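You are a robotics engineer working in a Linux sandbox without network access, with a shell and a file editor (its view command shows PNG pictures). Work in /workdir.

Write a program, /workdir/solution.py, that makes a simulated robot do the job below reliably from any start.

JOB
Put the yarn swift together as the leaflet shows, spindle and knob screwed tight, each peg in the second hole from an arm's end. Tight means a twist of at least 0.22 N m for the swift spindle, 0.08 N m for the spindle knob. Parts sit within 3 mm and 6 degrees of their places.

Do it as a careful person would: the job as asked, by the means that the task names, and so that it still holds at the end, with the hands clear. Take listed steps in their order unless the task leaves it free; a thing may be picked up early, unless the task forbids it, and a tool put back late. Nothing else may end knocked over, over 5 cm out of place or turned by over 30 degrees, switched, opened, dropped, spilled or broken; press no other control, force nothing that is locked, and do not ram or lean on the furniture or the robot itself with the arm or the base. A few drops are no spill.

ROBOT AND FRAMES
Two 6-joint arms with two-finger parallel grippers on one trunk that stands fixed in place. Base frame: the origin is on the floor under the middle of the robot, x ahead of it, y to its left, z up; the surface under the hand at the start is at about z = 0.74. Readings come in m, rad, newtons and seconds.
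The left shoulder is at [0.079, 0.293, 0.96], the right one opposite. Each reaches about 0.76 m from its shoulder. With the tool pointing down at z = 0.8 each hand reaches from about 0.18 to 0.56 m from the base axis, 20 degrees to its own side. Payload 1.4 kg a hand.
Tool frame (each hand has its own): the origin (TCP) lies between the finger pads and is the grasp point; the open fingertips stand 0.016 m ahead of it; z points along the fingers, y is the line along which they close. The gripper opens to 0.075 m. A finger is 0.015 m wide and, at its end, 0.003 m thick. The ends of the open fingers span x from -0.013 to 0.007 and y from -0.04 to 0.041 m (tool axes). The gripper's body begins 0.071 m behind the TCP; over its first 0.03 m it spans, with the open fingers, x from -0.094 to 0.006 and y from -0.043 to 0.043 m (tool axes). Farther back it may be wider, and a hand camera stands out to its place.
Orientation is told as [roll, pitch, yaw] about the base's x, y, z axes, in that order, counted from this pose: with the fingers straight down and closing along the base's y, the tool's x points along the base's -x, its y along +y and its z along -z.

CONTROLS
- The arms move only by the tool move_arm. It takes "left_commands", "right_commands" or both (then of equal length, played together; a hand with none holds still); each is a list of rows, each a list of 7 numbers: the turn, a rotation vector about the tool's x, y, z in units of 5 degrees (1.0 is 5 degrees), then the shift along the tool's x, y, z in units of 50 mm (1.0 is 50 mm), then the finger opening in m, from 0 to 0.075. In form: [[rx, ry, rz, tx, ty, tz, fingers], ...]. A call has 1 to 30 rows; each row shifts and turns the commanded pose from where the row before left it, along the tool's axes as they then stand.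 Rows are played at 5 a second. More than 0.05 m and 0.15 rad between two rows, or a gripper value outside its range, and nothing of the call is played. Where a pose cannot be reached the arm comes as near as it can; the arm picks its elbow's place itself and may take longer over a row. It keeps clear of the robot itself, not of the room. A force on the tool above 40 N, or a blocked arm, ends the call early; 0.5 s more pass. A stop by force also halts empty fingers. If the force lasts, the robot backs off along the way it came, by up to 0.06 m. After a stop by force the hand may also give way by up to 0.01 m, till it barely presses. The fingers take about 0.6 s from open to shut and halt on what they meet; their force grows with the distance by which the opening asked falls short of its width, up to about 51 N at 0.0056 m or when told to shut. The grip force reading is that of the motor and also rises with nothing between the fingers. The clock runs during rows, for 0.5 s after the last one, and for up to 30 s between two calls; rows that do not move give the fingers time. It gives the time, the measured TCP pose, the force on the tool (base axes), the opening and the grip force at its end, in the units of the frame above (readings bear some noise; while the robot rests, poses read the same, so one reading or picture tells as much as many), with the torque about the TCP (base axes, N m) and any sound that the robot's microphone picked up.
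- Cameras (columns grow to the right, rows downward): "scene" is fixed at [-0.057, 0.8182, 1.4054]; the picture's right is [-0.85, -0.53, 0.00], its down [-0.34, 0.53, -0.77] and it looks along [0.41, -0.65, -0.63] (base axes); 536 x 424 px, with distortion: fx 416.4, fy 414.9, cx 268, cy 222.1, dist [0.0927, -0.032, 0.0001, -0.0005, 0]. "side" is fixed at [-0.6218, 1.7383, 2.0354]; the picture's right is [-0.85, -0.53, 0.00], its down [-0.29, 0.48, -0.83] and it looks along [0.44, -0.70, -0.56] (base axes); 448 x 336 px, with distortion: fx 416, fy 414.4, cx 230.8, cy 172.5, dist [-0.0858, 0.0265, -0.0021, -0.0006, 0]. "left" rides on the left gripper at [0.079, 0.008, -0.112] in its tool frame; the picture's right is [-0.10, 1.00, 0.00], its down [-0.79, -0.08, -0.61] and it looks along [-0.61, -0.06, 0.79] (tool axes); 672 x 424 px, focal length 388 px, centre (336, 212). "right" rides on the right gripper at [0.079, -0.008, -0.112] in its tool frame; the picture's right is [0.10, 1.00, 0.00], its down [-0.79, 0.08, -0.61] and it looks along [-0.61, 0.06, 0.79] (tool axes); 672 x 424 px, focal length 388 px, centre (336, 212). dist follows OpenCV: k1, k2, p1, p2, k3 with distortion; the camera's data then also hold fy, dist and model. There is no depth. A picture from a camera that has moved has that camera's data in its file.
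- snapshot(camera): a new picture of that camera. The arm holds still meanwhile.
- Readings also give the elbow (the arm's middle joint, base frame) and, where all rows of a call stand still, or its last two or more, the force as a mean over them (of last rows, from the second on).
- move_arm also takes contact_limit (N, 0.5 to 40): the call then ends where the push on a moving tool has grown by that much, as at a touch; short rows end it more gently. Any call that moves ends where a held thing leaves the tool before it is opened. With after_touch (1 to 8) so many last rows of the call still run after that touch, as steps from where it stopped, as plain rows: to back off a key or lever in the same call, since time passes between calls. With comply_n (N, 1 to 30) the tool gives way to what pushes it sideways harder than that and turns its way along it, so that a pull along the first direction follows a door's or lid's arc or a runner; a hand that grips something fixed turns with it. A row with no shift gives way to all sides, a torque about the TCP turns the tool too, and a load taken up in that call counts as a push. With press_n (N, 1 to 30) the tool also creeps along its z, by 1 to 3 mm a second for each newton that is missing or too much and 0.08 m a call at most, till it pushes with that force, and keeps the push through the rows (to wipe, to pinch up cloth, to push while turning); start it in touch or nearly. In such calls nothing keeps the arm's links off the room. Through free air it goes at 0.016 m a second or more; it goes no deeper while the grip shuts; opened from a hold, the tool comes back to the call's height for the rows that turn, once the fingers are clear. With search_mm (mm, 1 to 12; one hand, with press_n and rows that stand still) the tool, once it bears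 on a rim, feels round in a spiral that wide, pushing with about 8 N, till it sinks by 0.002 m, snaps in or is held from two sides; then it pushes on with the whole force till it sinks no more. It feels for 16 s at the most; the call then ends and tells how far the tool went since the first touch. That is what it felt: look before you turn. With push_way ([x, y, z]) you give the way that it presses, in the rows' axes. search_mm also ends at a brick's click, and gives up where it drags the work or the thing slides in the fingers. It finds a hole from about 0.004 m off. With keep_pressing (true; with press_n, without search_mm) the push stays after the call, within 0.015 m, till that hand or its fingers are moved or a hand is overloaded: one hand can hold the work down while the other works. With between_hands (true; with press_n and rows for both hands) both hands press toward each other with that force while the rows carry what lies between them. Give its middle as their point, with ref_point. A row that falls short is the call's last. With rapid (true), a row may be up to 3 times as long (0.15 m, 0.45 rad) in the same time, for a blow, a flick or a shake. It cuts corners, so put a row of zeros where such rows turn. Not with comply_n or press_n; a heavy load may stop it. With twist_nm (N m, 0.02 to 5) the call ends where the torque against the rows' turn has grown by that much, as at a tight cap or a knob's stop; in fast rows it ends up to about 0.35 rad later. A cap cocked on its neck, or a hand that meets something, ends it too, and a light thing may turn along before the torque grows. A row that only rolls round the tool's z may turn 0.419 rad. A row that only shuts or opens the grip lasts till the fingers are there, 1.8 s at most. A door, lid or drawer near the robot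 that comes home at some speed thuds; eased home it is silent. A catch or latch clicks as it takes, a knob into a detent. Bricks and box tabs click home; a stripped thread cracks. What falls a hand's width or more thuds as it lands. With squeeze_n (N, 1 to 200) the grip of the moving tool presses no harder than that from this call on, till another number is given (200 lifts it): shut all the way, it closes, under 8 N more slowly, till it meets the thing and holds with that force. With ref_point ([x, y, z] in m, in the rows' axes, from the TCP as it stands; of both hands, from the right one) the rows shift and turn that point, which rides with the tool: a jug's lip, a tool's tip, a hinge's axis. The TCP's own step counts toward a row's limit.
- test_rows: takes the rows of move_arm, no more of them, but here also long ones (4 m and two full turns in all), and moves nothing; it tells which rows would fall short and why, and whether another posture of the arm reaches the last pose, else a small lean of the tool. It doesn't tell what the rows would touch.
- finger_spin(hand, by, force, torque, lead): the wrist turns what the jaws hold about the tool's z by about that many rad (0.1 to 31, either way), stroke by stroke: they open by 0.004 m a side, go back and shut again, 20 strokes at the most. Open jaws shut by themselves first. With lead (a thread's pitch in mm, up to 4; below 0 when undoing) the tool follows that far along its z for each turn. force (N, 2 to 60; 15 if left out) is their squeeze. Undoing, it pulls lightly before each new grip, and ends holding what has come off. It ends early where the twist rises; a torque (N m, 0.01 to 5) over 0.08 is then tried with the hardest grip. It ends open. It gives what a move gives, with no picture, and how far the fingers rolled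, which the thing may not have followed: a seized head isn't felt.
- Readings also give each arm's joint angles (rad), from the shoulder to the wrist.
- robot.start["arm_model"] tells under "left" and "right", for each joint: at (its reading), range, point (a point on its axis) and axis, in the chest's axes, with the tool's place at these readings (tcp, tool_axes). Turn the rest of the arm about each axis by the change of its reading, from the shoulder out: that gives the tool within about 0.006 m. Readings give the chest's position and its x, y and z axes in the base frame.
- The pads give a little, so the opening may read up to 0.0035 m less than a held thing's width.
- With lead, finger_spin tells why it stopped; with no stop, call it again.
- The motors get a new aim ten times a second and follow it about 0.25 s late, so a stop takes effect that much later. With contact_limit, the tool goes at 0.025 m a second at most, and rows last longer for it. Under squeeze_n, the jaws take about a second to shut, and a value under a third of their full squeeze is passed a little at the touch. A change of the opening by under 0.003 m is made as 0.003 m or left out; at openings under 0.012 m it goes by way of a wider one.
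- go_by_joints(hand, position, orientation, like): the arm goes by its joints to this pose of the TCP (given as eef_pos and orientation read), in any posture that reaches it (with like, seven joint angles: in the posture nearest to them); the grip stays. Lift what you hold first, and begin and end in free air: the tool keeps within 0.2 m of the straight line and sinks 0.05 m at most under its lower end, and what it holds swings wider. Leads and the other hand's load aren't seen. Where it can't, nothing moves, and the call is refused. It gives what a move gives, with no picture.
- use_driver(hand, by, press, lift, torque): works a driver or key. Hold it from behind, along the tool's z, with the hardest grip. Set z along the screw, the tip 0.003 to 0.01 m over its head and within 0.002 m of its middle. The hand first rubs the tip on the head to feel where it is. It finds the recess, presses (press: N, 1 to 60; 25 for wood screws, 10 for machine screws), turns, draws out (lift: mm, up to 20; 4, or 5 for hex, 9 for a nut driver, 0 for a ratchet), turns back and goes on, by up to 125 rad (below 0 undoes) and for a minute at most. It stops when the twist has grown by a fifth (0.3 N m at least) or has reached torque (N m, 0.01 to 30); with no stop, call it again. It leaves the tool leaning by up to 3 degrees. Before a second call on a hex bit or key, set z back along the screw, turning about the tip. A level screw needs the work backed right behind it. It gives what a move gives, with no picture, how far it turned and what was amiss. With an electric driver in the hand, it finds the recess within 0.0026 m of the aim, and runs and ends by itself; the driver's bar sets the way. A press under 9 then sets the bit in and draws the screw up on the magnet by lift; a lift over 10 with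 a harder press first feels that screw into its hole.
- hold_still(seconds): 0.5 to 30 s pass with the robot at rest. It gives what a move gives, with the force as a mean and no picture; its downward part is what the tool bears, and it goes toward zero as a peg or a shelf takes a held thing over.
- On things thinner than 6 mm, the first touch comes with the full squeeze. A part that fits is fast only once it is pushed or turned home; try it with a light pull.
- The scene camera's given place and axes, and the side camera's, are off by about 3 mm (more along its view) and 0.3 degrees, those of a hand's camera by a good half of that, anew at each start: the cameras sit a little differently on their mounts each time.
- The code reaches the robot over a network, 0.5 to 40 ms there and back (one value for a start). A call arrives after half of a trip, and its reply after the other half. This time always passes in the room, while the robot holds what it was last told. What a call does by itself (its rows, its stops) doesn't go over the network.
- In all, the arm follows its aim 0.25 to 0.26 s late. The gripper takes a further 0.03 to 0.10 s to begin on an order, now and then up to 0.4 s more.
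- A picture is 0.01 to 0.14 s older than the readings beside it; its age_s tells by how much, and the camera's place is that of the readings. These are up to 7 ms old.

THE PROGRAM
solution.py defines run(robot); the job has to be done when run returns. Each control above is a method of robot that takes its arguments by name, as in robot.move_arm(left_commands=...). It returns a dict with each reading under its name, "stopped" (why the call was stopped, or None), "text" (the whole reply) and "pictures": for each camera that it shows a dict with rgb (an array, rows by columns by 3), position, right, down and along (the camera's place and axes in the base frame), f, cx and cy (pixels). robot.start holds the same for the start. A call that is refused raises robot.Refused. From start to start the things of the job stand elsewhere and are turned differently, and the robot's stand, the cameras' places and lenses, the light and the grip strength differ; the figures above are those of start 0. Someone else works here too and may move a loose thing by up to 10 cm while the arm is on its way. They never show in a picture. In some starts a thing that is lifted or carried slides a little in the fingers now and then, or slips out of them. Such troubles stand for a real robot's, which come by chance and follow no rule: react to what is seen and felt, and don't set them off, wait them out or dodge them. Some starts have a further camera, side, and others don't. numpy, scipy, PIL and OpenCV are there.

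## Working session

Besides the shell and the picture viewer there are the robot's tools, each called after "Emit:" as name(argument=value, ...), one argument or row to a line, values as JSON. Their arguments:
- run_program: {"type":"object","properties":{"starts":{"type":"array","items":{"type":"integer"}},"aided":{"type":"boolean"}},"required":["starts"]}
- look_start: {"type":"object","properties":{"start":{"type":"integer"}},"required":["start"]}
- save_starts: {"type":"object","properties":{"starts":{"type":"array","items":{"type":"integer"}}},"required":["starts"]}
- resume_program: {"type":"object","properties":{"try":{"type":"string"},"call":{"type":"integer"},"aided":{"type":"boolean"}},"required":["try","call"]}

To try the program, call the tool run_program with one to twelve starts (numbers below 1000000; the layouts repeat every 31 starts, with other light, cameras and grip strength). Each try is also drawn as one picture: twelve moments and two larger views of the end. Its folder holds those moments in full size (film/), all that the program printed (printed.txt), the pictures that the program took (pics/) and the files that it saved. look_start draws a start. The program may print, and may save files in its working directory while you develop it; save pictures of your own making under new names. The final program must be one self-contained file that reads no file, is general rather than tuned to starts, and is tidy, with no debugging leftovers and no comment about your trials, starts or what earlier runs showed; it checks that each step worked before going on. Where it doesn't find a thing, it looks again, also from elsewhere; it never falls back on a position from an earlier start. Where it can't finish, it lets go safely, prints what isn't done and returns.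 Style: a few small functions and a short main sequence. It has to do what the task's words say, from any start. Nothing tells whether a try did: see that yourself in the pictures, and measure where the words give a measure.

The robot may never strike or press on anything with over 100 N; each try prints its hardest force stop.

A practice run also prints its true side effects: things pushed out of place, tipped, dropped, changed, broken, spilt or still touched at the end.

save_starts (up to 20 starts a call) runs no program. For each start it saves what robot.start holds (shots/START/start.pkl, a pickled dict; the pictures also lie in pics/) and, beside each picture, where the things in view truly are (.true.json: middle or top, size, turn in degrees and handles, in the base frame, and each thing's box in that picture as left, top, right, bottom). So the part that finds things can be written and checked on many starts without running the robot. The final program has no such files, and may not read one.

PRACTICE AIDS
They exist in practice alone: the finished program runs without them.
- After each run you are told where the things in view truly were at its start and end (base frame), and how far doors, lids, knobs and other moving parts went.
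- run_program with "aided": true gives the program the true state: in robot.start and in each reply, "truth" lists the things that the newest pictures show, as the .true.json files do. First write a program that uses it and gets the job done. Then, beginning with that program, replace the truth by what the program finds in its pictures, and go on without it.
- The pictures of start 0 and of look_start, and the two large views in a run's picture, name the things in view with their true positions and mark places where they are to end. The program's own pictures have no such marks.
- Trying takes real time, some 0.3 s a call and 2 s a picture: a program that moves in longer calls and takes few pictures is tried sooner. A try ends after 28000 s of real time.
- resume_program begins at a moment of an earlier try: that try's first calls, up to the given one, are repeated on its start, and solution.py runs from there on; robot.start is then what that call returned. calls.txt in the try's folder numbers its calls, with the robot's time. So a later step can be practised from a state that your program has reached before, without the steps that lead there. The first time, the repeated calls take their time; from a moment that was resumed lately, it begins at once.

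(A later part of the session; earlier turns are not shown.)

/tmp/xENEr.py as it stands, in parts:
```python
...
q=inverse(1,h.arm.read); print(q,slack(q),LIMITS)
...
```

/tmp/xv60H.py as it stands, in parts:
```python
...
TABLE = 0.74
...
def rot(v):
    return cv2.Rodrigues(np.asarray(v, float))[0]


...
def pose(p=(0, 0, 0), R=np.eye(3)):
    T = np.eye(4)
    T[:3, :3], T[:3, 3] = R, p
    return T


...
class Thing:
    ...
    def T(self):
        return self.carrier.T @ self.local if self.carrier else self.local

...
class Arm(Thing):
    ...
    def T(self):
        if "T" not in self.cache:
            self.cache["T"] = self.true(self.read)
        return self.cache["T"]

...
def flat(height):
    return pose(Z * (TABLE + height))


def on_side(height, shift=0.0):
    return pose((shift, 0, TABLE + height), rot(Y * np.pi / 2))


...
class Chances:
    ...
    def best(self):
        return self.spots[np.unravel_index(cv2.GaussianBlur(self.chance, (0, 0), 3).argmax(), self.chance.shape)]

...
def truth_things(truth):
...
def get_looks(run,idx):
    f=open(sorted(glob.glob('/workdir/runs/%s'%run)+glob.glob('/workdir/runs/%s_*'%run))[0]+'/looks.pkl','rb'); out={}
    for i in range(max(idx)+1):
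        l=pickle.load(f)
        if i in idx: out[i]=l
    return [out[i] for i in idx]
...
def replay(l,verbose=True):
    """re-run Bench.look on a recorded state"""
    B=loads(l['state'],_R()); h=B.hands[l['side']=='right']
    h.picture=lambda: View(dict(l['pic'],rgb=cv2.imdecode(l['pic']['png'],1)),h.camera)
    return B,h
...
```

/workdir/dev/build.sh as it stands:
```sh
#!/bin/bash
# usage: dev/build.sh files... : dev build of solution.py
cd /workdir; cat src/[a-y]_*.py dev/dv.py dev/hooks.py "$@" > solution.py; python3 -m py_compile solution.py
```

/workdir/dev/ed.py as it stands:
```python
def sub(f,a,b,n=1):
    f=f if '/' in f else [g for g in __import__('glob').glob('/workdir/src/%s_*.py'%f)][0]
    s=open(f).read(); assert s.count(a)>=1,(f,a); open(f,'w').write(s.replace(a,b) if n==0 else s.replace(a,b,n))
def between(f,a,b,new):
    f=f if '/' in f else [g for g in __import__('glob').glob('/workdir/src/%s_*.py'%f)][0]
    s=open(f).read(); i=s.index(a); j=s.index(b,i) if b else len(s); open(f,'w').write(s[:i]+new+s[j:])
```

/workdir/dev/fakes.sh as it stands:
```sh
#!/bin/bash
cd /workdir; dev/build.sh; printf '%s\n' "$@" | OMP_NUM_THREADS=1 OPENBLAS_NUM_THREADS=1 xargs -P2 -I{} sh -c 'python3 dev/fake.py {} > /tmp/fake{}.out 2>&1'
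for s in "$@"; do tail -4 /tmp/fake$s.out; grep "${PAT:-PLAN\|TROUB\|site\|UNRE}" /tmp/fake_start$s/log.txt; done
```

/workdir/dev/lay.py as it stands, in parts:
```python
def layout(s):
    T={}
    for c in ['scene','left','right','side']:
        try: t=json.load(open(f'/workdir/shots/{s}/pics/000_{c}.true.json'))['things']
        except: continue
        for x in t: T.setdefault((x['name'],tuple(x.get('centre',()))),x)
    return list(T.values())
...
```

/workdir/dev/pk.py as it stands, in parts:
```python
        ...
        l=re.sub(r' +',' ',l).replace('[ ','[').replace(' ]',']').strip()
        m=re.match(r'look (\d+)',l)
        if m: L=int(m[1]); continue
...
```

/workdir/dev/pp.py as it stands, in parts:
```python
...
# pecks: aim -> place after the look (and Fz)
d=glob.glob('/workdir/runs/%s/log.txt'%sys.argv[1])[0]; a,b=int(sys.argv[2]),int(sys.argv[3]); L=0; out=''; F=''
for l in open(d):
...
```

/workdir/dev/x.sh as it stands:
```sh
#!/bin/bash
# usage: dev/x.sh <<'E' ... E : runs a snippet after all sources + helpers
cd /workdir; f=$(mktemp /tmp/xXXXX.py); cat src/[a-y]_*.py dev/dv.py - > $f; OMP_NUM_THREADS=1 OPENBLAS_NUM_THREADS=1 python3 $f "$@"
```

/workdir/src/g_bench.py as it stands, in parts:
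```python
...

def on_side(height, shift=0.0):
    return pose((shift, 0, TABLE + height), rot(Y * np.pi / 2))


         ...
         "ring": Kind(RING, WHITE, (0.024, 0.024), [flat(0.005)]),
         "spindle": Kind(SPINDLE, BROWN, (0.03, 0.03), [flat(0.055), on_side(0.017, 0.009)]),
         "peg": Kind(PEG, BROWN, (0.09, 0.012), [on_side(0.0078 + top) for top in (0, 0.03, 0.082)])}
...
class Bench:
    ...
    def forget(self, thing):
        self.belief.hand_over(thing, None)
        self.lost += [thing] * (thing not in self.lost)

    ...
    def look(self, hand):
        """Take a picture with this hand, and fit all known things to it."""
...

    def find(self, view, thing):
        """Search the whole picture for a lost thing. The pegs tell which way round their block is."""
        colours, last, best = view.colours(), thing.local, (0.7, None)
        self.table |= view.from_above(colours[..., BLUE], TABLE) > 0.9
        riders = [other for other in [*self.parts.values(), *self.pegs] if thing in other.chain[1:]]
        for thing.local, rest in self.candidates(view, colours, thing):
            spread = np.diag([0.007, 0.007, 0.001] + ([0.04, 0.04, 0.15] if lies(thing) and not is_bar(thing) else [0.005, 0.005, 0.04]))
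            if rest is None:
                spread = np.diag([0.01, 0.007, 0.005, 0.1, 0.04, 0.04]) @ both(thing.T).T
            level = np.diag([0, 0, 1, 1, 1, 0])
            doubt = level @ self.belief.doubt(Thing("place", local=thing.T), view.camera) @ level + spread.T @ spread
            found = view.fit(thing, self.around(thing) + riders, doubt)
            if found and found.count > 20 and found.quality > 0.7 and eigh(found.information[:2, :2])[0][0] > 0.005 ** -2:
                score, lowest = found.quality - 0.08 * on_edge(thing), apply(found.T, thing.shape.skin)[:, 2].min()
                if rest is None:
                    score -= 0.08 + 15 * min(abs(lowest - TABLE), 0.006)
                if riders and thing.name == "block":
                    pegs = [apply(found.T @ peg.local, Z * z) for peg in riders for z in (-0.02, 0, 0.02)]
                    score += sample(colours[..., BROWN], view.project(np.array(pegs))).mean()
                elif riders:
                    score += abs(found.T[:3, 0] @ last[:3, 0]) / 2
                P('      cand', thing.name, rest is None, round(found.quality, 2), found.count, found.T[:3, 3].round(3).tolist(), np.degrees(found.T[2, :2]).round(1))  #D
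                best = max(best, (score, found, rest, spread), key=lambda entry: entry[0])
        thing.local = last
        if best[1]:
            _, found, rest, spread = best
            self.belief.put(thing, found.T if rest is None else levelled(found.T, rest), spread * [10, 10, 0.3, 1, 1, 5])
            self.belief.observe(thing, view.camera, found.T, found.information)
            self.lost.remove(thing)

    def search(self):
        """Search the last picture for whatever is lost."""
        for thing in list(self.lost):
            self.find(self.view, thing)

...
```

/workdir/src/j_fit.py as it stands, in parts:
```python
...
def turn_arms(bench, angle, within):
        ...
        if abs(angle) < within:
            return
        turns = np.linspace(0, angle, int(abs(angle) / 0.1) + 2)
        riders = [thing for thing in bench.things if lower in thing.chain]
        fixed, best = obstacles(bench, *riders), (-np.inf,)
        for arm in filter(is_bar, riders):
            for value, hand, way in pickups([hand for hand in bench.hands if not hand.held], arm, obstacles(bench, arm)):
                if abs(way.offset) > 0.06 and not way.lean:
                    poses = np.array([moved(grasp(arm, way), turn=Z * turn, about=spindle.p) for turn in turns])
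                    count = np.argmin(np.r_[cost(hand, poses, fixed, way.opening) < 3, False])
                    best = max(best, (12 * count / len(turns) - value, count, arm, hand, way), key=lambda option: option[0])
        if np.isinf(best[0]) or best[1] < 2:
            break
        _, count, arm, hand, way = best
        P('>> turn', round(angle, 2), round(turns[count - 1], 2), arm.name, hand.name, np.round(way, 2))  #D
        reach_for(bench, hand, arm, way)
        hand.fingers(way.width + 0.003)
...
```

```bash
cd /workdir && cat > /tmp/sp.py <<'E'
import re,inspect
src=open('/workdir/src/g_bench.py').read()
body=src[src.index('    def find(self, view, thing):'):src.index('    def search(self):')]
def mk(t):
    g=dict(globals()); g['P']=lambda *a:None
    exec('class K:\n'+body.replace('[0.04, 0.04, 0.15]',t).replace('thing.local = last\n','thing.local = last; self.q=best[1]\n'),g); return g['K'].find
P=lambda *a:None
for run in sys.argv[1:]:
    L=open('/workdir/runs/%s/log.txt'%run).read().split('\n'); n=None; idx=[]
    for l in L:
        m=re.match(r' look (\d+)',l)
        if m:
            n=int(m[1])
            if 'spindle' in l and n<16 and 'spindle.' not in l: idx.append(n)
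        if 'found spindle' in l and n is not None and n<16: idx.append(n)
    idx=sorted(set(idx))[:4]
    for i,l in zip(idx,get_looks(run,idx)):
        out=[]
        for t in ('[0.04, 0.04, 0.15]','[0.1, 0.1, 0.15]','[0.15, 0.15, 0.15]'):
            try:
                B,h=replay(l); B.look(h); s=B.parts['spindle']; B.forget(s); s.local=np.eye(4); mk(t)(B,B.view,s)
                tr=[u for u in truth_things(l['truth'] or layout(int(run.split('start')[1])%31)) if u.name=='spindle']
                out.append('-' if B.q is None else 'q%.2f n%d tilt %.0f->%.0f e%s'%(B.q.quality,B.q.count,np.degrees(np.arccos(B.q.T[2,2])),np.degrees(np.arccos(s.T[2,2])),((s.p-tr[0].p)*1000).round(0) if tr else ''))
            except Exception as e: out.append(repr(e)[:60])
        print(run,i,' | '.join(out))
E
(cat dev/lay.py /tmp/sp.py) | dev/x.sh 049_start1105 042_start415 041_start392 049_start1103
```

```text
049_start1105 7 q0.74 n55 tilt 89->89 e[-1. -3.  1.] | - | q0.73 n58 tilt 106->105 e[-1. -3.  1.]
049_start1105 8 - | q0.78 n59 tilt 102->101 e[ 1. -5.  1.] | q0.78 n57 tilt 104->103 e[ 1. -5.  1.]
049_start1105 10 - | - | -
042_start415 6 - | - | q0.81 n65 tilt 106->105 e[-2. -1.  0.]
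042_start415 7 q0.74 n26 tilt 90->90 e[-124.   50.    0.] | q0.72 n27 tilt 89->90 e[-124.   50.    0.] | -
042_start415 9 - | q0.86 n30 tilt 86->86 e[ 8.  8. -0.] | q0.91 n23 tilt 107->106 e[-3. -2. -0.]
042_start415 11 q0.71 n30 tilt 90->90 e[ 15. -11.   0.] | - | q0.96 n25 tilt 107->107 e[-2. -3. -0.]
041_start392 0 - | q0.71 n43 tilt 93->93 e[ -2. -10.   1.] | q0.83 n43 tilt 101->99 e[ -0. -11.   1.]
041_start392 1 - | - | -
041_start392 2 - | - | q0.72 n56 tilt 104->104 e[-3. -5.  1.]
041_start392 3 - | - | q0.76 n80 tilt 107->106 e[-3. -5.  1.]
049_start1103 0 q0.95 n42 tilt 90->90 e[ 1.  4. -0.] | q0.92 n42 tilt 90->90 e[ 1.  4. -0.] | q0.96 n42 tilt 91->90 e[ 1.  4. -0.]
049_start1103 2 q0.93 n89 tilt 90->90 e[ 0.  3. -0.] | q0.93 n90 tilt 90->90 e[ 0.  3. -0.] | q0.79 n87 tilt 79->79 e[ 3.  2. -0.]
049_start1103 3 q0.95 n85 tilt 90->90 e[ 1.  4. -0.] | q0.95 n85 tilt 90->90 e[ 1.  5. -0.] | q0.71 n78 tilt 80->81 e[ 3.  3. -0.]
049_start1103 4 q0.85 n73 tilt 90->90 e[-0.  4. -0.] | q0.85 n73 tilt 90->90 e[-0.  4. -0.] | -
```

```bash
cd /workdir && PYTHONPATH=dev python3 - <<'E'
from ed import *
sub('g','''def on_side(height, shift=0.0):
    return pose((shift, 0, TABLE + height), rot(Y * np.pi / 2))''','''def on_side(height, shift=0.0, dip=0.0):
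    return pose((shift, 0, TABLE + height), rot(Y * (np.pi / 2 + dip)))''')
sub('g','[flat(0.055), on_side(0.017, 0.009)]','[flat(0.055), on_side(0.017, 0.009), on_side(0.0162, 0.009, 0.3)]')
E
sed -i "s/for t in ('\[0.04, 0.04, 0.15\]','\[0.1, 0.1, 0.15\]','\[0.15, 0.15, 0.15\]')/for t in ('[0.04, 0.04, 0.15]','[0.02, 0.02, 0.15]')/" /tmp/sp.py
(cat dev/lay.py /tmp/sp.py) | dev/x.sh 049_start1105 042_start415 041_start392 049_start1103 049_start1100 049_start1104 049_start1106 049_start1107 049_start1108
```

```text
049_start1105 7 q0.88 n56 tilt 107->107 e[ 0. -7.  0.] | q0.90 n56 tilt 107->107 e[ 1. -6.  0.]
049_start1105 8 q0.87 n59 tilt 105->106 e[ 0. -4.  0.] | q0.88 n57 tilt 107->107 e[ 1. -5.  0.]
049_start1105 10 - | -
042_start415 6 q0.81 n63 tilt 107->107 e[-1. -1. -1.] | q0.81 n64 tilt 107->107 e[-1. -1. -1.]
042_start415 7 q0.74 n26 tilt 90->90 e[-124.   50.    0.] | q0.73 n25 tilt 90->90 e[-124.   50.    0.]
042_start415 9 q0.80 n21 tilt 108->108 e[-1. -4. -1.] | q0.91 n23 tilt 107->107 e[-2. -4. -1.]
042_start415 11 q0.96 n26 tilt 108->108 e[-1. -4. -1.] | q0.92 n24 tilt 107->107 e[-1. -4. -1.]
041_start392 0 q0.93 n44 tilt 107->107 e[ -3. -10.   0.] | q0.91 n45 tilt 107->107 e[ -3. -11.   0.]
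041_start392 1 - | -
041_start392 2 q0.78 n55 tilt 107->107 e[-3. -5.  0.] | q0.87 n57 tilt 107->107 e[-3. -5.  0.]
041_start392 3 q0.88 n80 tilt 107->107 e[-3. -4.  0.] | q0.89 n80 tilt 107->107 e[-3. -4.  0.]
049_start1103 0 q0.95 n42 tilt 90->90 e[ 1.  4. -0.] | q0.95 n42 tilt 90->90 e[ 1.  4. -0.]
049_start1103 2 q0.93 n89 tilt 90->90 e[ 0.  3. -0.] | q0.93 n90 tilt 90->90 e[ 0.  3. -0.]
049_start1103 3 q0.95 n85 tilt 90->90 e[ 1.  4. -0.] | q0.95 n86 tilt 90->90 e[ 1.  4. -0.]
049_start1103 4 q0.85 n73 tilt 90->90 e[-0.  4. -0.] | q0.85 n73 tilt 90->90 e[-0.  4. -0.]
049_start1100 0 q0.97 n26 tilt 0->0 e[-2. 11.  0.] | q0.97 n26 tilt 0->0 e[-2. 11.  0.]
049_start1100 2 - | -
049_start1100 3 q0.92 n87 tilt 0->0 e[-2. 11.  0.] | q0.92 n87 tilt 0->0 e[-2. 11.  0.]
049_start1100 14 - | -
049_start1104 0 q0.96 n38 tilt 90->90 e[ 2.  2. -0.] | q0.94 n33 tilt 90->90 e[-14.  -9.  -0.]
049_start1104 3 q0.85 n72 tilt 89->89 e[ 0.  1. -0.] | q0.86 n71 tilt 90->90 e[-0.  0. -0.]
049_start1104 4 q0.86 n58 tilt 88->89 e[ 0. -1. -0.] | q0.86 n57 tilt 89->90 e[-0. -1. -0.]
049_start1104 11 - | -
049_start1106 6 q0.76 n94 tilt 91->91 e[-3. -1. -0.] | q0.78 n93 tilt 90->90 e[-3. -1. -0.]
049_start1106 9 q0.83 n74 tilt 91->90 e[-4. -3. -0.] | q0.81 n77 tilt 90->90 e[-4. -3. -0.]
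049_start1106 10 q0.88 n81 tilt 90->90 e[-5. -3.  0.] | q0.89 n83 tilt 90->90 e[-5. -3. -0.]
049_start1106 11 - | -
049_start1107 0 q0.92 n54 tilt 90->90 e[-1. -6.  0.] | q0.93 n54 tilt 90->90 e[-1. -6.  0.]
049_start1107 2 q0.91 n106 tilt 91->90 e[-2. -5.  0.] | q0.91 n106 tilt 90->90 e[-2. -5.  0.]
049_start1107 3 q0.92 n90 tilt 91->90 e[-4. -4.  0.] | q0.92 n90 tilt 90->90 e[-4. -4.  0.]
049_start1107 8 q0.91 n114 tilt 90->90 e[-5. -4.  0.] | q0.89 n116 tilt 90->90 e[-5. -4. -0.]
049_start1108 0 q0.85 n64 tilt 89->90 e[ 3. -2. -0.] | q0.86 n62 tilt 90->90 e[ 3. -2. -0.]
049_start1108 2 q0.91 n83 tilt 90->90 e[ 1. -3. -0.] | q0.90 n84 tilt 90->90 e[ 2. -3. -0.]
049_start1108 3 q0.86 n88 tilt 90->90 e[ 3. -3. -0.] | q0.86 n88 tilt 90->90 e[ 3. -3. -0.]
049_start1108 4 q0.84 n87 tilt 90->90 e[ 4. -4. -0.] | q0.84 n88 tilt 90->90 e[ 4. -4. -0.]
```

```bash
cd /workdir && PAT='TROUB\|UNRE' dev/fakes.sh 12 20 22 18 7 25 2>&1 | cut -c1-200; dev/build.sh
```

```text
The yarn swift is together.
12 robot 630 s, cpu 36 s
The yarn swift is together.
20 robot 598 s, cpu 20 s
The yarn swift is together.
22 robot 550 s, cpu 15 s
The yarn swift is together.
18 robot 583 s, cpu 17 s
The yarn swift is together.
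7 robot 576 s, cpu 25 s
The yarn swift is together.
25 robot 673 s, cpu 35 s
```

Emit:
run_program(
  starts=[1112,1113,1114,1115,1116,1117,1118,1119,1120,1121,1122,1123],
  aided=true,
)

```text
start 1112: the program ran to its end; ended at 738 s after 548 calls; force stops 0; side effects: none; picture: runs/050_start1112/film.png
truly, at the start (base frame, m): lower swift foot middle [0.416, 0.189, 0.752], turned 174.0 degrees; upper swift foot middle [0.581, 0.361, 0.752], turned 48.0 degrees; bearing ring middle [0.291, 0.08, 0.745], turned -165.0 degrees; swift arm middle [0.373, 0.464, 0.748], turned -72.0 degrees; swift arm middle [0.367, -0.074, 0.748], turned -96.0 degrees; yarn peg middle [0.45, -0.169, 0.805], turned -92.0 degrees; yarn peg middle [0.506, -0.171, 0.805], turned -92.0 degrees; yarn peg middle [0.448, -0.224, 0.805], turned -92.0 degrees; yarn peg middle [0.504, -0.226, 0.805], turned -92.0 degrees; swift spindle middle [0.548, -0.044, 0.757], turned 179.0 degrees; spindle knob middle [0.514, 0.081, 0.751], turned 112.0 degrees; red t-shirt middle [0.495, -0.669, 0.742], its own corners (two of the hem, then the upper outer ends) [[0.278, -0.537, 0.742], [0.304, -0.837, 0.743], [0.616, -0.89, 0.743], [0.576, -0.431, 0.743]], the middle of its top edge [0.675, -0.654, 0.742], 100% lying open; peg block middle [0.479, -0.155, 0.755], turned -92.0 degrees
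truly, at the end (base frame, m): lower swift foot middle [0.394, 0.273, 0.752], turned -121.0 degrees; upper swift foot middle [0.394, 0.273, 0.752], turned -30.0 degrees; bearing ring middle [0.394, 0.272, 0.801], turned 103.0 degrees; swift arm middle [0.394, 0.273, 0.814], turned 148.0 degrees; swift arm middle [0.394, 0.273, 0.814], turned 58.0 degrees; yarn peg middle [0.468, 0.392, 0.857], turned -76.0 degrees; yarn peg middle [0.513, 0.199, 0.857], turned -113.0 degrees; yarn peg middle [0.32, 0.154, 0.857], turned -108.0 degrees; yarn peg middle [0.275, 0.347, 0.857], turned -92.0 degrees; swift spindle middle [0.394, 0.273, 0.789], turned 54.0 degrees; spindle knob middle [0.394, 0.273, 0.835], turned -156.0 degrees; red t-shirt middle [0.495, -0.669, 0.742], its own corners (two of the hem, then the upper outer ends) [[0.278, -0.537, 0.742], [0.304, -0.837, 0.743], [0.616, -0.89, 0.743], [0.576, -0.431, 0.743]], the middle of its top edge [0.675, -0.654, 0.742], 100% lying open
the spindle is not where it was; trying again
the left arm was stopped: stopped in row 5 (left hand): the held thing left the tool; the commanded pose is now the measured one; trying again
The yarn swift is together.

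start 1113: the program ran to its end; ended at 1172 s after 730 calls; force stops 0; side effects: none; picture: runs/050_start1113/film.png
truly, at the start (base frame, m): lower swift foot middle [0.303, 0.288, 0.752], turned -87.0 degrees; upper swift foot middle [0.531, 0.366, 0.752], turned -130.0 degrees; bearing ring middle [0.552, 0.204, 0.745], turned 65.0 degrees; swift arm middle [0.373, 0.401, 0.748], turned -91.0 degrees; swift arm middle [0.347, -0.125, 0.748], turned -76.0 degrees; yarn peg middle [0.458, -0.1, 0.805], turned -87.0 degrees; yarn peg middle [0.514, -0.097, 0.805], turned -87.0 degrees; yarn peg middle [0.461, -0.155, 0.805], turned -87.0 degrees; yarn peg middle [0.517, -0.152, 0.805], turned -87.0 degrees; swift spindle middle [0.603, -0.075, 0.757], turned 88.0 degrees; spindle knob middle [0.6, 0.074, 0.751], turned 174.0 degrees; peg block middle [0.485, -0.083, 0.755], turned -87.0 degrees; red t-shirt middle [0.495, -0.72, 0.742], its own corners (two of the hem, then the upper outer ends) [[0.277, -0.587, 0.742], [0.304, -0.887, 0.743], [0.616, -0.94, 0.743], [0.575, -0.481, 0.743]], the middle of its top edge [0.674, -0.704, 0.742], 100% lying open
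truly, at the end (base frame, m): lower swift foot middle [0.395, 0.197, 0.752], turned -63.0 degrees; upper swift foot middle [0.395, 0.197, 0.752], turned -153.0 degrees; bearing ring middle [0.395, 0.197, 0.801], turned -27.0 degrees; swift arm middle [0.395, 0.197, 0.814], turned -153.0 degrees; swift arm middle [0.395, 0.197, 0.814], turned -63.0 degrees; yarn peg middle [0.52, 0.261, 0.857], turned -94.0 degrees; yarn peg middle [0.332, 0.322, 0.857], turned 17.0 degrees; yarn peg middle [0.271, 0.133, 0.857], turned -92.0 degrees; yarn peg middle [0.459, 0.072, 0.857], turned -108.0 degrees; swift spindle middle [0.395, 0.197, 0.789], turned 64.0 degrees; spindle knob middle [0.395, 0.197, 0.835], turned -73.0 degrees; red t-shirt middle [0.495, -0.72, 0.742], its own corners (two of the hem, then the upper outer ends) [[0.277, -0.587, 0.742], [0.304, -0.887, 0.743], [0.616, -0.94, 0.743], [0.575, -0.481, 0.743]], the middle of its top edge [0.674, -0.704, 0.742], 100% lying open
the peg does not go in; trying again
the peg does not go in; trying again
The yarn swift is together.

start 1114: the program ran to its end; ended at 765 s after 515 calls; force stops 0; side effects: none; picture: runs/050_start1114/film.png
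truly, at the start (base frame, m): lower swift foot middle [0.407, 0.189, 0.752], turned 92.0 degrees; upper swift foot middle [0.6, 0.354, 0.752], turned -96.0 degrees; bearing ring middle [0.486, 0.014, 0.745], turned -28.0 degrees; swift arm middle [0.316, 0.379, 0.748], turned -97.0 degrees; swift arm middle [0.315, -0.115, 0.748], turned -94.0 degrees; yarn peg middle [0.488, -0.209, 0.805], turned -76.0 degrees; yarn peg middle [0.542, -0.196, 0.805], turned -76.0 degrees; yarn peg middle [0.501, -0.262, 0.805], turned -76.0 degrees; yarn peg middle [0.556, -0.249, 0.805], turned -76.0 degrees; swift spindle middle [0.591, -0.002, 0.757], turned -18.0 degrees; spindle knob middle [0.555, 0.155, 0.751], turned 57.0 degrees; red t-shirt middle [0.445, -0.72, 0.742], its own corners (two of the hem, then the upper outer ends) [[0.227, -0.587, 0.742], [0.254, -0.887, 0.743], [0.566, -0.94, 0.743], [0.525, -0.481, 0.743]], the middle of its top edge [0.624, -0.704, 0.742], 100% lying open; peg block middle [0.512, -0.188, 0.755], turned -76.0 degrees
truly, at the end (base frame, m): lower swift foot middle [0.402, 0.193, 0.752], turned -166.0 degrees; upper swift foot middle [0.402, 0.193, 0.752], turned 104.0 degrees; bearing ring middle [0.402, 0.193, 0.801], turned 11.0 degrees; swift arm middle [0.402, 0.194, 0.814], turned -77.0 degrees; swift arm middle [0.402, 0.194, 0.814], turned -167.0 degrees; yarn peg middle [0.266, 0.161, 0.857], turned 90.0 degrees; yarn peg middle [0.433, 0.057, 0.857], turned -77.0 degrees; yarn peg middle [0.371, 0.33, 0.857], turned -167.0 degrees; yarn peg middle [0.538, 0.226, 0.857], turned 148.0 degrees; swift spindle middle [0.402, 0.193, 0.789], turned 50.0 degrees; spindle knob middle [0.402, 0.193, 0.835], turned 170.0 degrees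; red t-shirt middle [0.445, -0.72, 0.742], its own corners (two of the hem, then the upper outer ends) [[0.227, -0.587, 0.742], [0.254, -0.887, 0.743], [0.566, -0.94, 0.743], [0.525, -0.481, 0.743]], the middle of its top edge [0.624, -0.704, 0.742], 100% lying open
The yarn swift is together.

start 1115: the program ran to its end; ended at 807 s after 595 calls; force stops 0; side effects: none; picture: runs/050_start1115/film.png
truly, at the start (base frame, m): lower swift foot middle [0.47, 0.232, 0.752], turned 4.0 degrees; upper swift foot middle [0.481, 0.44, 0.752], turned -85.0 degrees; bearing ring middle [0.56, 0.485, 0.745], turned 19.0 degrees; swift arm middle [0.365, 0.494, 0.748], turned -84.0 degrees; swift arm middle [0.299, -0.021, 0.748], turned -95.0 degrees; yarn peg middle [0.497, -0.1, 0.805], turned -115.0 degrees; yarn peg middle [0.548, -0.124, 0.805], turned -115.0 degrees; yarn peg middle [0.474, -0.15, 0.805], turned -115.0 degrees; yarn peg middle [0.524, -0.174, 0.805], turned -115.0 degrees; swift spindle middle [0.642, 0.108, 0.757], turned -16.0 degrees; spindle knob middle [0.505, 0.093, 0.751], turned 174.0 degrees; red t-shirt middle [0.495, -0.619, 0.742], its own corners (two of the hem, then the upper outer ends) [[0.278, -0.487, 0.742], [0.304, -0.787, 0.743], [0.616, -0.84, 0.743], [0.576, -0.381, 0.743]], the middle of its top edge [0.674, -0.604, 0.742], 100% lying open; peg block middle [0.529, -0.099, 0.755], turned -115.0 degrees
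truly, at the end (base frame, m): lower swift foot middle [0.457, 0.218, 0.752], turned -22.0 degrees; upper swift foot middle [0.457, 0.218, 0.752], turned -112.0 degrees; bearing ring middle [0.457, 0.218, 0.801], turned -18.0 degrees; swift arm middle [0.457, 0.218, 0.814], turned -109.0 degrees; swift arm middle [0.457, 0.218, 0.814], turned -19.0 degrees; yarn peg middle [0.503, 0.35, 0.857], turned -106.0 degrees; yarn peg middle [0.589, 0.172, 0.857], turned -117.0 degrees; yarn peg middle [0.41, 0.086, 0.857], turned -95.0 degrees; yarn peg middle [0.325, 0.265, 0.857], turned -105.0 degrees; swift spindle middle [0.457, 0.218, 0.789], turned 78.0 degrees; spindle knob middle [0.457, 0.218, 0.835], turned -89.0 degrees; red t-shirt middle [0.495, -0.619, 0.742], its own corners (two of the hem, then the upper outer ends) [[0.278, -0.487, 0.742], [0.304, -0.787, 0.743], [0.616, -0.84, 0.743], [0.576, -0.381, 0.743]], the middle of its top edge [0.674, -0.604, 0.742], 100% lying open
The yarn swift is together.

start 1116: the program ran to its end; ended at 908 s after 685 calls; force stops 0; side effects: none; picture: runs/050_start1116/film.png
truly, at the start (base frame, m): lower swift foot middle [0.457, 0.128, 0.752], turned -178.0 degrees; upper swift foot middle [0.398, 0.408, 0.752], turned 114.0 degrees; bearing ring middle [0.365, 0.225, 0.745], turned 70.0 degrees; swift arm middle [0.223, 0.357, 0.748], turned 88.0 degrees; swift arm middle [0.238, -0.128, 0.748], turned -103.0 degrees; yarn peg middle [0.376, -0.072, 0.805], turned -92.0 degrees; yarn peg middle [0.432, -0.074, 0.805], turned -92.0 degrees; yarn peg middle [0.374, -0.127, 0.805], turned -92.0 degrees; yarn peg middle [0.43, -0.129, 0.805], turned -92.0 degrees; swift spindle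 middle [0.435, -0.004, 0.795], turned -92.0 degrees; spindle knob middle [0.522, 0.011, 0.751], turned -37.0 degrees; peg block middle [0.404, -0.058, 0.755], turned -92.0 degrees; red t-shirt middle [0.395, -0.719, 0.742], its own corners (two of the hem, then the upper outer ends) [[0.178, -0.587, 0.742], [0.204, -0.887, 0.743], [0.516, -0.94, 0.743], [0.476, -0.481, 0.743]], the middle of its top edge [0.575, -0.704, 0.742], 100% lying open
truly, at the end (base frame, m): lower swift foot middle [0.415, 0.206, 0.752], turned 179.0 degrees; upper swift foot middle [0.415, 0.206, 0.752], turned 89.0 degrees; bearing ring middle [0.415, 0.206, 0.801], turned 68.0 degrees; swift arm middle [0.415, 0.206, 0.814], turned -94.0 degrees; swift arm middle [0.415, 0.206, 0.814], turned -3.0 degrees; yarn peg middle [0.425, 0.346, 0.857], turned -81.0 degrees; yarn peg middle [0.555, 0.198, 0.857], turned -94.0 degrees; yarn peg middle [0.275, 0.214, 0.857], turned -109.0 degrees; yarn peg middle [0.405, 0.066, 0.857], turned -81.0 degrees; swift spindle middle [0.415, 0.206, 0.789], turned -53.0 degrees; spindle knob middle [0.415, 0.206, 0.835], turned 65.0 degrees; red t-shirt middle [0.395, -0.719, 0.742], its own corners (two of the hem, then the upper outer ends) [[0.178, -0.587, 0.742], [0.204, -0.887, 0.743], [0.516, -0.94, 0.743], [0.476, -0.481, 0.743]], the middle of its top edge [0.575, -0.704, 0.742], 100% lying open
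The yarn swift is together.

start 1117: the program ran to its end; ended at 740 s after 508 calls; force stops 0; side effects: none; picture: runs/050_start1117/film.png
truly, at the start (base frame, m): lower swift foot middle [0.4, 0.068, 0.752], turned -93.0 degrees; upper swift foot middle [0.505, 0.306, 0.752], turned -74.0 degrees; bearing ring middle [0.403, -0.183, 0.745], turned 141.0 degrees; swift arm middle [0.291, 0.282, 0.748], turned 104.0 degrees; swift arm middle [0.282, -0.192, 0.748], turned -83.0 degrees; yarn peg middle [0.541, -0.192, 0.805], turned -114.0 degrees; yarn peg middle [0.592, -0.214, 0.805], turned -114.0 degrees; yarn peg middle [0.519, -0.242, 0.805], turned -114.0 degrees; yarn peg middle [0.57, -0.265, 0.805], turned -114.0 degrees; swift spindle middle [0.556, 0.043, 0.757], turned 18.0 degrees; spindle knob middle [0.587, -0.043, 0.751], turned -170.0 degrees; peg block middle [0.573, -0.189, 0.755], turned -114.0 degrees
truly, at the end (base frame, m): lower swift foot middle [0.394, 0.109, 0.752], turned -92.0 degrees; upper swift foot middle [0.394, 0.109, 0.752], turned -1.0 degrees; bearing ring middle [0.394, 0.109, 0.801], turned 169.0 degrees; swift arm middle [0.394, 0.109, 0.814], turned 179.0 degrees; swift arm middle [0.394, 0.109, 0.814], turned -91.0 degrees; yarn peg middle [0.254, 0.111, 0.857], turned -76.0 degrees; yarn peg middle [0.398, 0.249, 0.857], turned -13.0 degrees; yarn peg middle [0.391, -0.031, 0.857], turned -148.0 degrees; yarn peg middle [0.534, 0.108, 0.857], turned -90.0 degrees; swift spindle middle [0.394, 0.109, 0.789], turned -157.0 degrees; spindle knob middle [0.394, 0.109, 0.835], turned -85.0 degrees; red t-shirt middle [0.445, -0.77, 0.742], its own corners (two of the hem, then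 the upper outer ends) [[0.227, -0.637, 0.742], [0.254, -0.937, 0.743], [0.566, -0.99, 0.743], [0.525, -0.531, 0.743]], the middle of its top edge [0.624, -0.754, 0.742], 100% lying open
The yarn swift is together.

start 1118: the program ran to its end; ended at 737 s after 531 calls; force stops 0; side effects: none; picture: runs/050_start1118/film.png
truly, at the start (base frame, m): lower swift foot middle [0.402, 0.175, 0.752], turned 2.0 degrees; upper swift foot middle [0.457, 0.398, 0.752], turned 44.0 degrees; bearing ring middle [0.65, -0.178, 0.745], turned -158.0 degrees; swift arm middle [0.217, 0.422, 0.748], turned -97.0 degrees; swift arm middle [0.219, -0.081, 0.748], turned -94.0 degrees; yarn peg middle [0.393, -0.133, 0.805], turned -120.0 degrees; yarn peg middle [0.441, -0.161, 0.805], turned -120.0 degrees; yarn peg middle [0.365, -0.18, 0.805], turned -120.0 degrees; yarn peg middle [0.413, -0.208, 0.805], turned -120.0 degrees; swift spindle middle [0.551, 0.083, 0.757], turned 163.0 degrees; spindle knob middle [0.442, 0.089, 0.751], turned -119.0 degrees; red t-shirt middle [0.395, -0.67, 0.742], its own corners (two of the hem, then the upper outer ends) [[0.177, -0.537, 0.742], [0.204, -0.837, 0.743], [0.516, -0.89, 0.743], [0.475, -0.431, 0.743]], the middle of its top edge [0.574, -0.654, 0.742], 100% lying open
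truly, at the end (base frame, m): lower swift foot middle [0.414, 0.176, 0.752], turned -1.0 degrees; upper swift foot middle [0.414, 0.176, 0.752], turned -90.0 degrees; bearing ring middle [0.414, 0.176, 0.801], turned -110.0 degrees; swift arm middle [0.414, 0.176, 0.814], turned 91.0 degrees; swift arm middle [0.414, 0.176, 0.814], turned 1.0 degrees; yarn peg middle [0.554, 0.179, 0.857], turned -89.0 degrees; yarn peg middle [0.416, 0.036, 0.857], turned -149.0 degrees; yarn peg middle [0.412, 0.316, 0.857], turned -123.0 degrees; yarn peg middle [0.274, 0.174, 0.857], turned -133.0 degrees; swift spindle middle [0.414, 0.176, 0.789], turned -144.0 degrees; spindle knob middle [0.414, 0.176, 0.835], turned 1.0 degrees; red t-shirt middle [0.395, -0.67, 0.742], its own corners (two of the hem, then the upper outer ends) [[0.177, -0.537, 0.742], [0.204, -0.837, 0.743], [0.516, -0.89, 0.743], [0.475, -0.431, 0.743]], the middle of its top edge [0.574, -0.654, 0.742], 100% lying open
The yarn swift is together.

start 1119: the program ran to its end; ended at 759 s after 552 calls; force stops 0; side effects: none; picture: runs/050_start1119/film.png
truly, at the start (base frame, m): lower swift foot middle [0.455, 0.13, 0.752], turned 0.0 degrees; upper swift foot middle [0.491, 0.3, 0.752], turned -151.0 degrees; bearing ring middle [0.473, -0.02, 0.745], turned 69.0 degrees; swift arm middle [0.289, 0.375, 0.748], turned -85.0 degrees; swift arm middle [0.265, -0.064, 0.748], turned -90.0 degrees; yarn peg middle [0.439, -0.212, 0.805], turned -101.0 degrees; yarn peg middle [0.494, -0.223, 0.805], turned -101.0 degrees; yarn peg middle [0.428, -0.266, 0.805], turned -101.0 degrees; yarn peg middle [0.483, -0.277, 0.805], turned -101.0 degrees; swift spindle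 middle [0.611, 0.053, 0.757], turned 131.0 degrees; spindle knob middle [0.571, -0.053, 0.751], turned -144.0 degrees; red t-shirt middle [0.445, -0.719, 0.742], its own corners (two of the hem, then the upper outer ends) [[0.228, -0.587, 0.742], [0.254, -0.887, 0.743], [0.566, -0.94, 0.743], [0.526, -0.481, 0.743]], the middle of its top edge [0.625, -0.704, 0.742], 100% lying open; peg block middle [0.469, -0.203, 0.755], turned -101.0 degrees
truly, at the end (base frame, m): lower swift foot middle [0.444, 0.203, 0.752], turned 30.0 degrees; upper swift foot middle [0.444, 0.203, 0.752], turned 121.0 degrees; bearing ring middle [0.444, 0.203, 0.801], turned -8.0 degrees; swift arm middle [0.444, 0.203, 0.814], turned -63.0 degrees; swift arm middle [0.444, 0.203, 0.814], turned -153.0 degrees; yarn peg middle [0.381, 0.328, 0.857], turned 161.0 degrees; yarn peg middle [0.319, 0.14, 0.857], turned 71.0 degrees; yarn peg middle [0.569, 0.266, 0.857], turned 61.0 degrees; yarn peg middle [0.507, 0.078, 0.857], turned -142.0 degrees; swift spindle middle [0.444, 0.203, 0.789], turned -111.0 degrees; spindle knob middle [0.444, 0.203, 0.835], turned -68.0 degrees; red t-shirt middle [0.445, -0.719, 0.742], its own corners (two of the hem, then the upper outer ends) [[0.228, -0.587, 0.742], [0.254, -0.887, 0.743], [0.566, -0.94, 0.743], [0.526, -0.481, 0.743]], the middle of its top edge [0.625, -0.704, 0.742], 100% lying open
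The yarn swift is together.

start 1120: the program ran to its end; ended at 721 s after 513 calls; force stops 0; side effects: none; picture: runs/050_start1120/film.png
truly, at the start (base frame, m): lower swift foot middle [0.528, 0.171, 0.752], turned 28.0 degrees; upper swift foot middle [0.522, 0.358, 0.752], turned -4.0 degrees; bearing ring middle [0.658, -0.151, 0.745], turned -104.0 degrees; swift arm middle [0.284, 0.308, 0.748], turned -85.0 degrees; swift arm middle [0.32, -0.138, 0.748], turned -82.0 degrees; yarn peg middle [0.463, -0.199, 0.805], turned -87.0 degrees; yarn peg middle [0.519, -0.196, 0.805], turned -87.0 degrees; yarn peg middle [0.466, -0.254, 0.805], turned -87.0 degrees; yarn peg middle [0.522, -0.251, 0.805], turned -87.0 degrees; swift spindle middle [0.55, -0.071, 0.757], turned 166.0 degrees; spindle knob middle [0.499, 0.009, 0.751], turned 29.0 degrees; red t-shirt middle [0.445, -0.72, 0.742], its own corners (two of the hem, then the upper outer ends) [[0.227, -0.587, 0.742], [0.254, -0.887, 0.743], [0.566, -0.94, 0.743], [0.525, -0.481, 0.743]], the middle of its top edge [0.624, -0.704, 0.742], 100% lying open; peg block middle [0.491, -0.182, 0.755], turned -87.0 degrees
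truly, at the end (base frame, m): lower swift foot middle [0.393, 0.136, 0.752], turned -4.0 degrees; upper swift foot middle [0.393, 0.136, 0.752], turned -93.0 degrees; bearing ring middle [0.392, 0.137, 0.801], turned -35.0 degrees; swift arm middle [0.393, 0.136, 0.814], turned 84.0 degrees; swift arm middle [0.393, 0.136, 0.814], turned 174.0 degrees; yarn peg middle [0.532, 0.123, 0.857], turned 174.0 degrees; yarn peg middle [0.253, 0.15, 0.857], turned 171.0 degrees; yarn peg middle [0.406, 0.276, 0.857], turned 71.0 degrees; yarn peg middle [0.379, -0.003, 0.857], turned -96.0 degrees; swift spindle middle [0.393, 0.136, 0.789], turned -167.0 degrees; spindle knob middle [0.393, 0.136, 0.835], turned 130.0 degrees; red t-shirt middle [0.445, -0.72, 0.742], its own corners (two of the hem, then the upper outer ends) [[0.227, -0.587, 0.742], [0.254, -0.887, 0.743], [0.566, -0.94, 0.743], [0.525, -0.481, 0.743]], the middle of its top edge [0.624, -0.704, 0.742], 100% lying open
The yarn swift is together.

start 1121: the program ran to its end; ended at 720 s after 528 calls; force stops 0; side effects: none; picture: runs/050_start1121/film.png
truly, at the start (base frame, m): lower swift foot middle [0.519, 0.373, 0.752], turned -69.0 degrees; upper swift foot middle [0.396, 0.479, 0.752], turned -94.0 degrees; bearing ring middle [0.313, 0.179, 0.745], turned -167.0 degrees; swift arm middle [0.242, 0.496, 0.748], turned 71.0 degrees; swift arm middle [0.244, 0.031, 0.748], turned -94.0 degrees; yarn peg middle [0.392, -0.071, 0.805], turned -72.0 degrees; yarn peg middle [0.445, -0.054, 0.805], turned -72.0 degrees; yarn peg middle [0.409, -0.124, 0.805], turned -72.0 degrees; yarn peg middle [0.462, -0.107, 0.805], turned -72.0 degrees; swift spindle middle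 [0.45, 0.035, 0.795], turned -176.0 degrees; spindle knob middle [0.432, 0.096, 0.751], turned 49.0 degrees; red t-shirt middle [0.395, -0.569, 0.742], its own corners (two of the hem, then the upper outer ends) [[0.178, -0.437, 0.742], [0.204, -0.737, 0.743], [0.516, -0.79, 0.743], [0.476, -0.331, 0.743]], the middle of its top edge [0.574, -0.554, 0.742], 100% lying open; leaflet middle [0.709, 0.284, 0.873], turned -90.0 degrees; peg block middle [0.414, -0.049, 0.755], turned -72.0 degrees
truly, at the end (base frame, m): lower swift foot middle [0.423, 0.196, 0.752], turned 39.0 degrees; upper swift foot middle [0.423, 0.196, 0.752], turned 130.0 degrees; bearing ring middle [0.423, 0.196, 0.801], turned 143.0 degrees; swift arm middle [0.423, 0.196, 0.814], turned -50.0 degrees; swift arm middle [0.423, 0.196, 0.814], turned 40.0 degrees; yarn peg middle [0.316, 0.106, 0.857], turned -64.0 degrees; yarn peg middle [0.334, 0.304, 0.857], turned 9.0 degrees; yarn peg middle [0.513, 0.088, 0.857], turned -95.0 degrees; yarn peg middle [0.531, 0.286, 0.857], turned 38.0 degrees; swift spindle middle [0.423, 0.196, 0.789], turned -138.0 degrees; spindle knob middle [0.423, 0.196, 0.835], turned 103.0 degrees; red t-shirt middle [0.395, -0.569, 0.742], its own corners (two of the hem, then the upper outer ends) [[0.178, -0.437, 0.742], [0.204, -0.737, 0.743], [0.516, -0.79, 0.743], [0.476, -0.331, 0.743]], the middle of its top edge [0.574, -0.554, 0.742], 100% lying open
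the lower arm is not where it was; trying again
the left hand finds no clear way; trying again
the lower arm is not where it was; trying again
The yarn swift is together.

start 1122: the program ran to its end; ended at 773 s after 571 calls; force stops 0; side effects: none; picture: runs/050_start1122/film.png
truly, at the start (base frame, m): lower swift foot middle [0.506, 0.175, 0.752], turned -1.0 degrees; upper swift foot middle [0.502, 0.45, 0.752], turned 135.0 degrees; bearing ring middle [0.238, 0.278, 0.745], turned -24.0 degrees; swift arm middle [0.327, 0.327, 0.748], turned -88.0 degrees; swift arm middle [0.269, -0.122, 0.748], turned -89.0 degrees; yarn peg middle [0.497, -0.222, 0.805], turned -63.0 degrees; yarn peg middle [0.547, -0.197, 0.805], turned -63.0 degrees; yarn peg middle [0.522, -0.271, 0.805], turned -63.0 degrees; yarn peg middle [0.572, -0.246, 0.805], turned -63.0 degrees; swift spindle middle [0.495, -0.077, 0.757], turned -12.0 degrees; spindle knob middle [0.544, -0.025, 0.751], turned 13.0 degrees; red t-shirt middle [0.445, -0.72, 0.742], its own corners (two of the hem, then the upper outer ends) [[0.227, -0.587, 0.742], [0.254, -0.887, 0.743], [0.566, -0.94, 0.743], [0.525, -0.481, 0.743]], the middle of its top edge [0.624, -0.704, 0.742], 100% lying open; peg block middle [0.515, -0.196, 0.755], turned -63.0 degrees
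truly, at the end (base frame, m): lower swift foot middle [0.388, 0.103, 0.752], turned -15.0 degrees; upper swift foot middle [0.388, 0.103, 0.752], turned 75.0 degrees; bearing ring middle [0.388, 0.103, 0.801], turned -174.0 degrees; swift arm middle [0.388, 0.103, 0.814], turned -107.0 degrees; swift arm middle [0.388, 0.103, 0.814], turned -17.0 degrees; yarn peg middle [0.348, -0.031, 0.857], turned 88.0 degrees; yarn peg middle [0.522, 0.063, 0.857], turned -6.0 degrees; yarn peg middle [0.254, 0.143, 0.857], turned -31.0 degrees; yarn peg middle [0.429, 0.237, 0.857], turned -62.0 degrees; swift spindle middle [0.388, 0.103, 0.789], turned 85.0 degrees; spindle knob middle [0.388, 0.103, 0.835], turned 84.0 degrees; red t-shirt middle [0.445, -0.72, 0.742], its own corners (two of the hem, then the upper outer ends) [[0.227, -0.587, 0.742], [0.254, -0.887, 0.743], [0.566, -0.94, 0.743], [0.525, -0.481, 0.743]], the middle of its top edge [0.624, -0.704, 0.742], 100% lying open
The yarn swift is together.

start 1123: the program ran to its end; ended at 689 s after 496 calls; force stops 0; side effects: none; picture: runs/050_start1123/film.png
truly, at the start (base frame, m): lower swift foot middle [0.386, 0.078, 0.752], turned -5.0 degrees; upper swift foot middle [0.471, 0.327, 0.752], turned 145.0 degrees; bearing ring middle [0.353, -0.047, 0.745], turned -10.0 degrees; swift arm middle [0.239, 0.34, 0.748], turned -82.0 degrees; swift arm middle [0.251, -0.18, 0.748], turned -98.0 degrees; yarn peg middle [0.443, -0.252, 0.805], turned -65.0 degrees; yarn peg middle [0.494, -0.228, 0.805], turned -65.0 degrees; yarn peg middle [0.467, -0.302, 0.805], turned -65.0 degrees; yarn peg middle [0.517, -0.278, 0.805], turned -65.0 degrees; swift spindle middle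 [0.498, -0.083, 0.757], turned -15.0 degrees; spindle knob middle [0.565, -0.011, 0.751], turned -7.0 degrees; red t-shirt middle [0.395, -0.77, 0.742], its own corners (two of the hem, then the upper outer ends) [[0.177, -0.637, 0.742], [0.204, -0.937, 0.743], [0.516, -0.99, 0.743], [0.475, -0.531, 0.743]], the middle of its top edge [0.574, -0.754, 0.742], 100% lying open; peg block middle [0.462, -0.227, 0.755], turned -65.0 degrees
truly, at the end (base frame, m): lower swift foot middle [0.402, 0.125, 0.752], turned 14.0 degrees; upper swift foot middle [0.402, 0.125, 0.752], turned 104.0 degrees; bearing ring middle [0.402, 0.125, 0.801], turned -146.0 degrees; swift arm middle [0.402, 0.125, 0.814], turned -74.0 degrees; swift arm middle [0.402, 0.125, 0.814], turned 16.0 degrees; yarn peg middle [0.44, -0.01, 0.857], turned -44.0 degrees; yarn peg middle [0.537, 0.162, 0.857], turned -73.0 degrees; yarn peg middle [0.267, 0.087, 0.857], turned 93.0 degrees; yarn peg middle [0.365, 0.259, 0.857], turned -20.0 degrees; swift spindle middle [0.402, 0.125, 0.789], turned 39.0 degrees; spindle knob middle [0.402, 0.125, 0.835], turned 111.0 degrees; red t-shirt middle [0.395, -0.77, 0.742], its own corners (two of the hem, then the upper outer ends) [[0.177, -0.637, 0.742], [0.204, -0.937, 0.743], [0.516, -0.99, 0.743], [0.475, -0.531, 0.743]], the middle of its top edge [0.574, -0.754, 0.742], 100% lying open
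the left arm was stopped: stopped in row 5 (left hand): the held thing left the tool; the commanded pose is now the measured one; trying again
The yarn swift is together.
```

```bash
cd /workdir && cp -r src bak/src_050 && python3 - <<'E'
import glob,re
for f in sorted(glob.glob('runs/050_*/log.txt')):
    L=[l.strip() for l in open(f) if l.startswith('>>') or l.startswith('TROU')]
    on=False; out=[]
    for l in L:
        if l.startswith('>> fit peg'): on=True; out.append('\n   %s %s:'%tuple(l.split()[3:5]))
        elif on and l.startswith('>>   then'): out.append('t'+l.split()[-1])
        elif on and l.startswith('>> home'): out.append('H'+l.split()[-1])
        elif on and l.startswith('>> regain'): out.append('R')
        elif on and l.startswith('TROU'): out.append('!!')
    print(f[5:18],' '.join(out))
E
```

```text
050_start1112 
   right 0.59: t0.71 H0.01 
   left 0.61: t0.01 H0.0 
   left 0.72: t0.86 t0.98 t0.36 H0.18 H0.11 
   left 0.88: t0.43 H-0.0
050_start1113 
   right 0.31: t0.04 H0.1 
   left 0.58: t0.88 t1.03 t0.23 H0.01 
   right 0.61: t1.06 R t0.94 R t0.94 R t0.89 R t0.94 R t0.94 R t0.95 R t0.92 H0.92 H0.92 R t0.97 R t0.94 R t0.92 R t0.95 R t0.95 R t0.89 R !! 
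   right 0.63: R R t0.95 R t0.92 R t0.95 R t0.92 R t0.92 R t0.92 R t0.92 R t0.92 R t0.92 R t0.92 R t0.92 R t0.92 H0.95 H0.92 R t0.95 R t0.92 R !! 
   right 0.63: R R t0.94 R t0.92 R t0.92 R t0.94 R t0.92 R t0.89 R t0.92 R t-0.02 H-0.02 
   left 0.63: t0.01 H0.01
050_start1114 
   right 0.29: t0.76 t-0.02 H0.04 
   right 0.62: t0.01 H0.01 
   left 0.88: t0.98 t0.2 H-0.0 
   right 0.59: t0.04 H0.01
050_start1115 
   right 0.61: t0.49 H0.01 
   left 0.59: t0.91 t0.01 H-0.02 
   right 0.76: t0.2 H0.01 
   left 0.74: t0.27 H0.04
050_start1116 
   left 0.31: t-0.02 H-0.02 
   left 0.6: t0.48 H0.23 H0.2 H0.0 
   left 0.56: t0.91 t0.17 H0.01 
   right 0.31: t0.7 t0.04 H-0.01
050_start1117 
   right 0.31: t-0.01 H0.04 H0.04 
   right 0.29: t0.04 H0.04 
   right 0.76: t-0.01 H-0.01 
   right 0.85: t0.97 t0.99 t0.99 t0.93 t1.01 t0.46 H-0.01
050_start1118 
   right 0.3: t0.04 H0.04 
   left 0.58: t0.69 H0.01 
   right 0.59: t0.94 t0.92 t1.02 t1.02 t0.01 H0.01 
   left 0.61: t0.9 t0.9 t0.12 H0.01
050_start1119 
   right 0.6: t0.36 H0.01 
   right 0.62: t0.01 H0.01 
   left 0.87: t1.13 t0.98 t-0.07 H-0.01 
   right 0.73: t0.92 t1.04 t0.01 H0.04
050_start1120 
   right 0.31: t-0.01 H0.1 
   right 0.34: t1.19 t0.04 H0.1 
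   right 0.77: t0.01 H0.01 
   right 0.24: t0.82 t0.26 H0.04 H0.04
050_start1121 
   left 0.27: t0.04 H-0.01 
   left 0.3: t1.34 t0.04 H-0.02 
   left 0.59: R t0.01 H0.01 
   left 0.59: t1.05 t0.14 H0.04
050_start1122 
   right 0.28: t1.04 t1.21 t1.38 t1.27 t0.37 H0.15 H0.15 
   right 0.32: t0.85 t0.79 t0.04 H0.04 
   right 0.62: t1.05 t0.91 t0.89 t0.89 t0.04 H0.01 
   right 0.9: t0.96 t0.56 H-0.01
050_start1123 
   right 0.32: t0.35 H-0.01 
   right 0.29: t0.04 H0.04 
   right 0.9: t0.18 H0.01 
   left 0.89: t0.57 H-0.02
```

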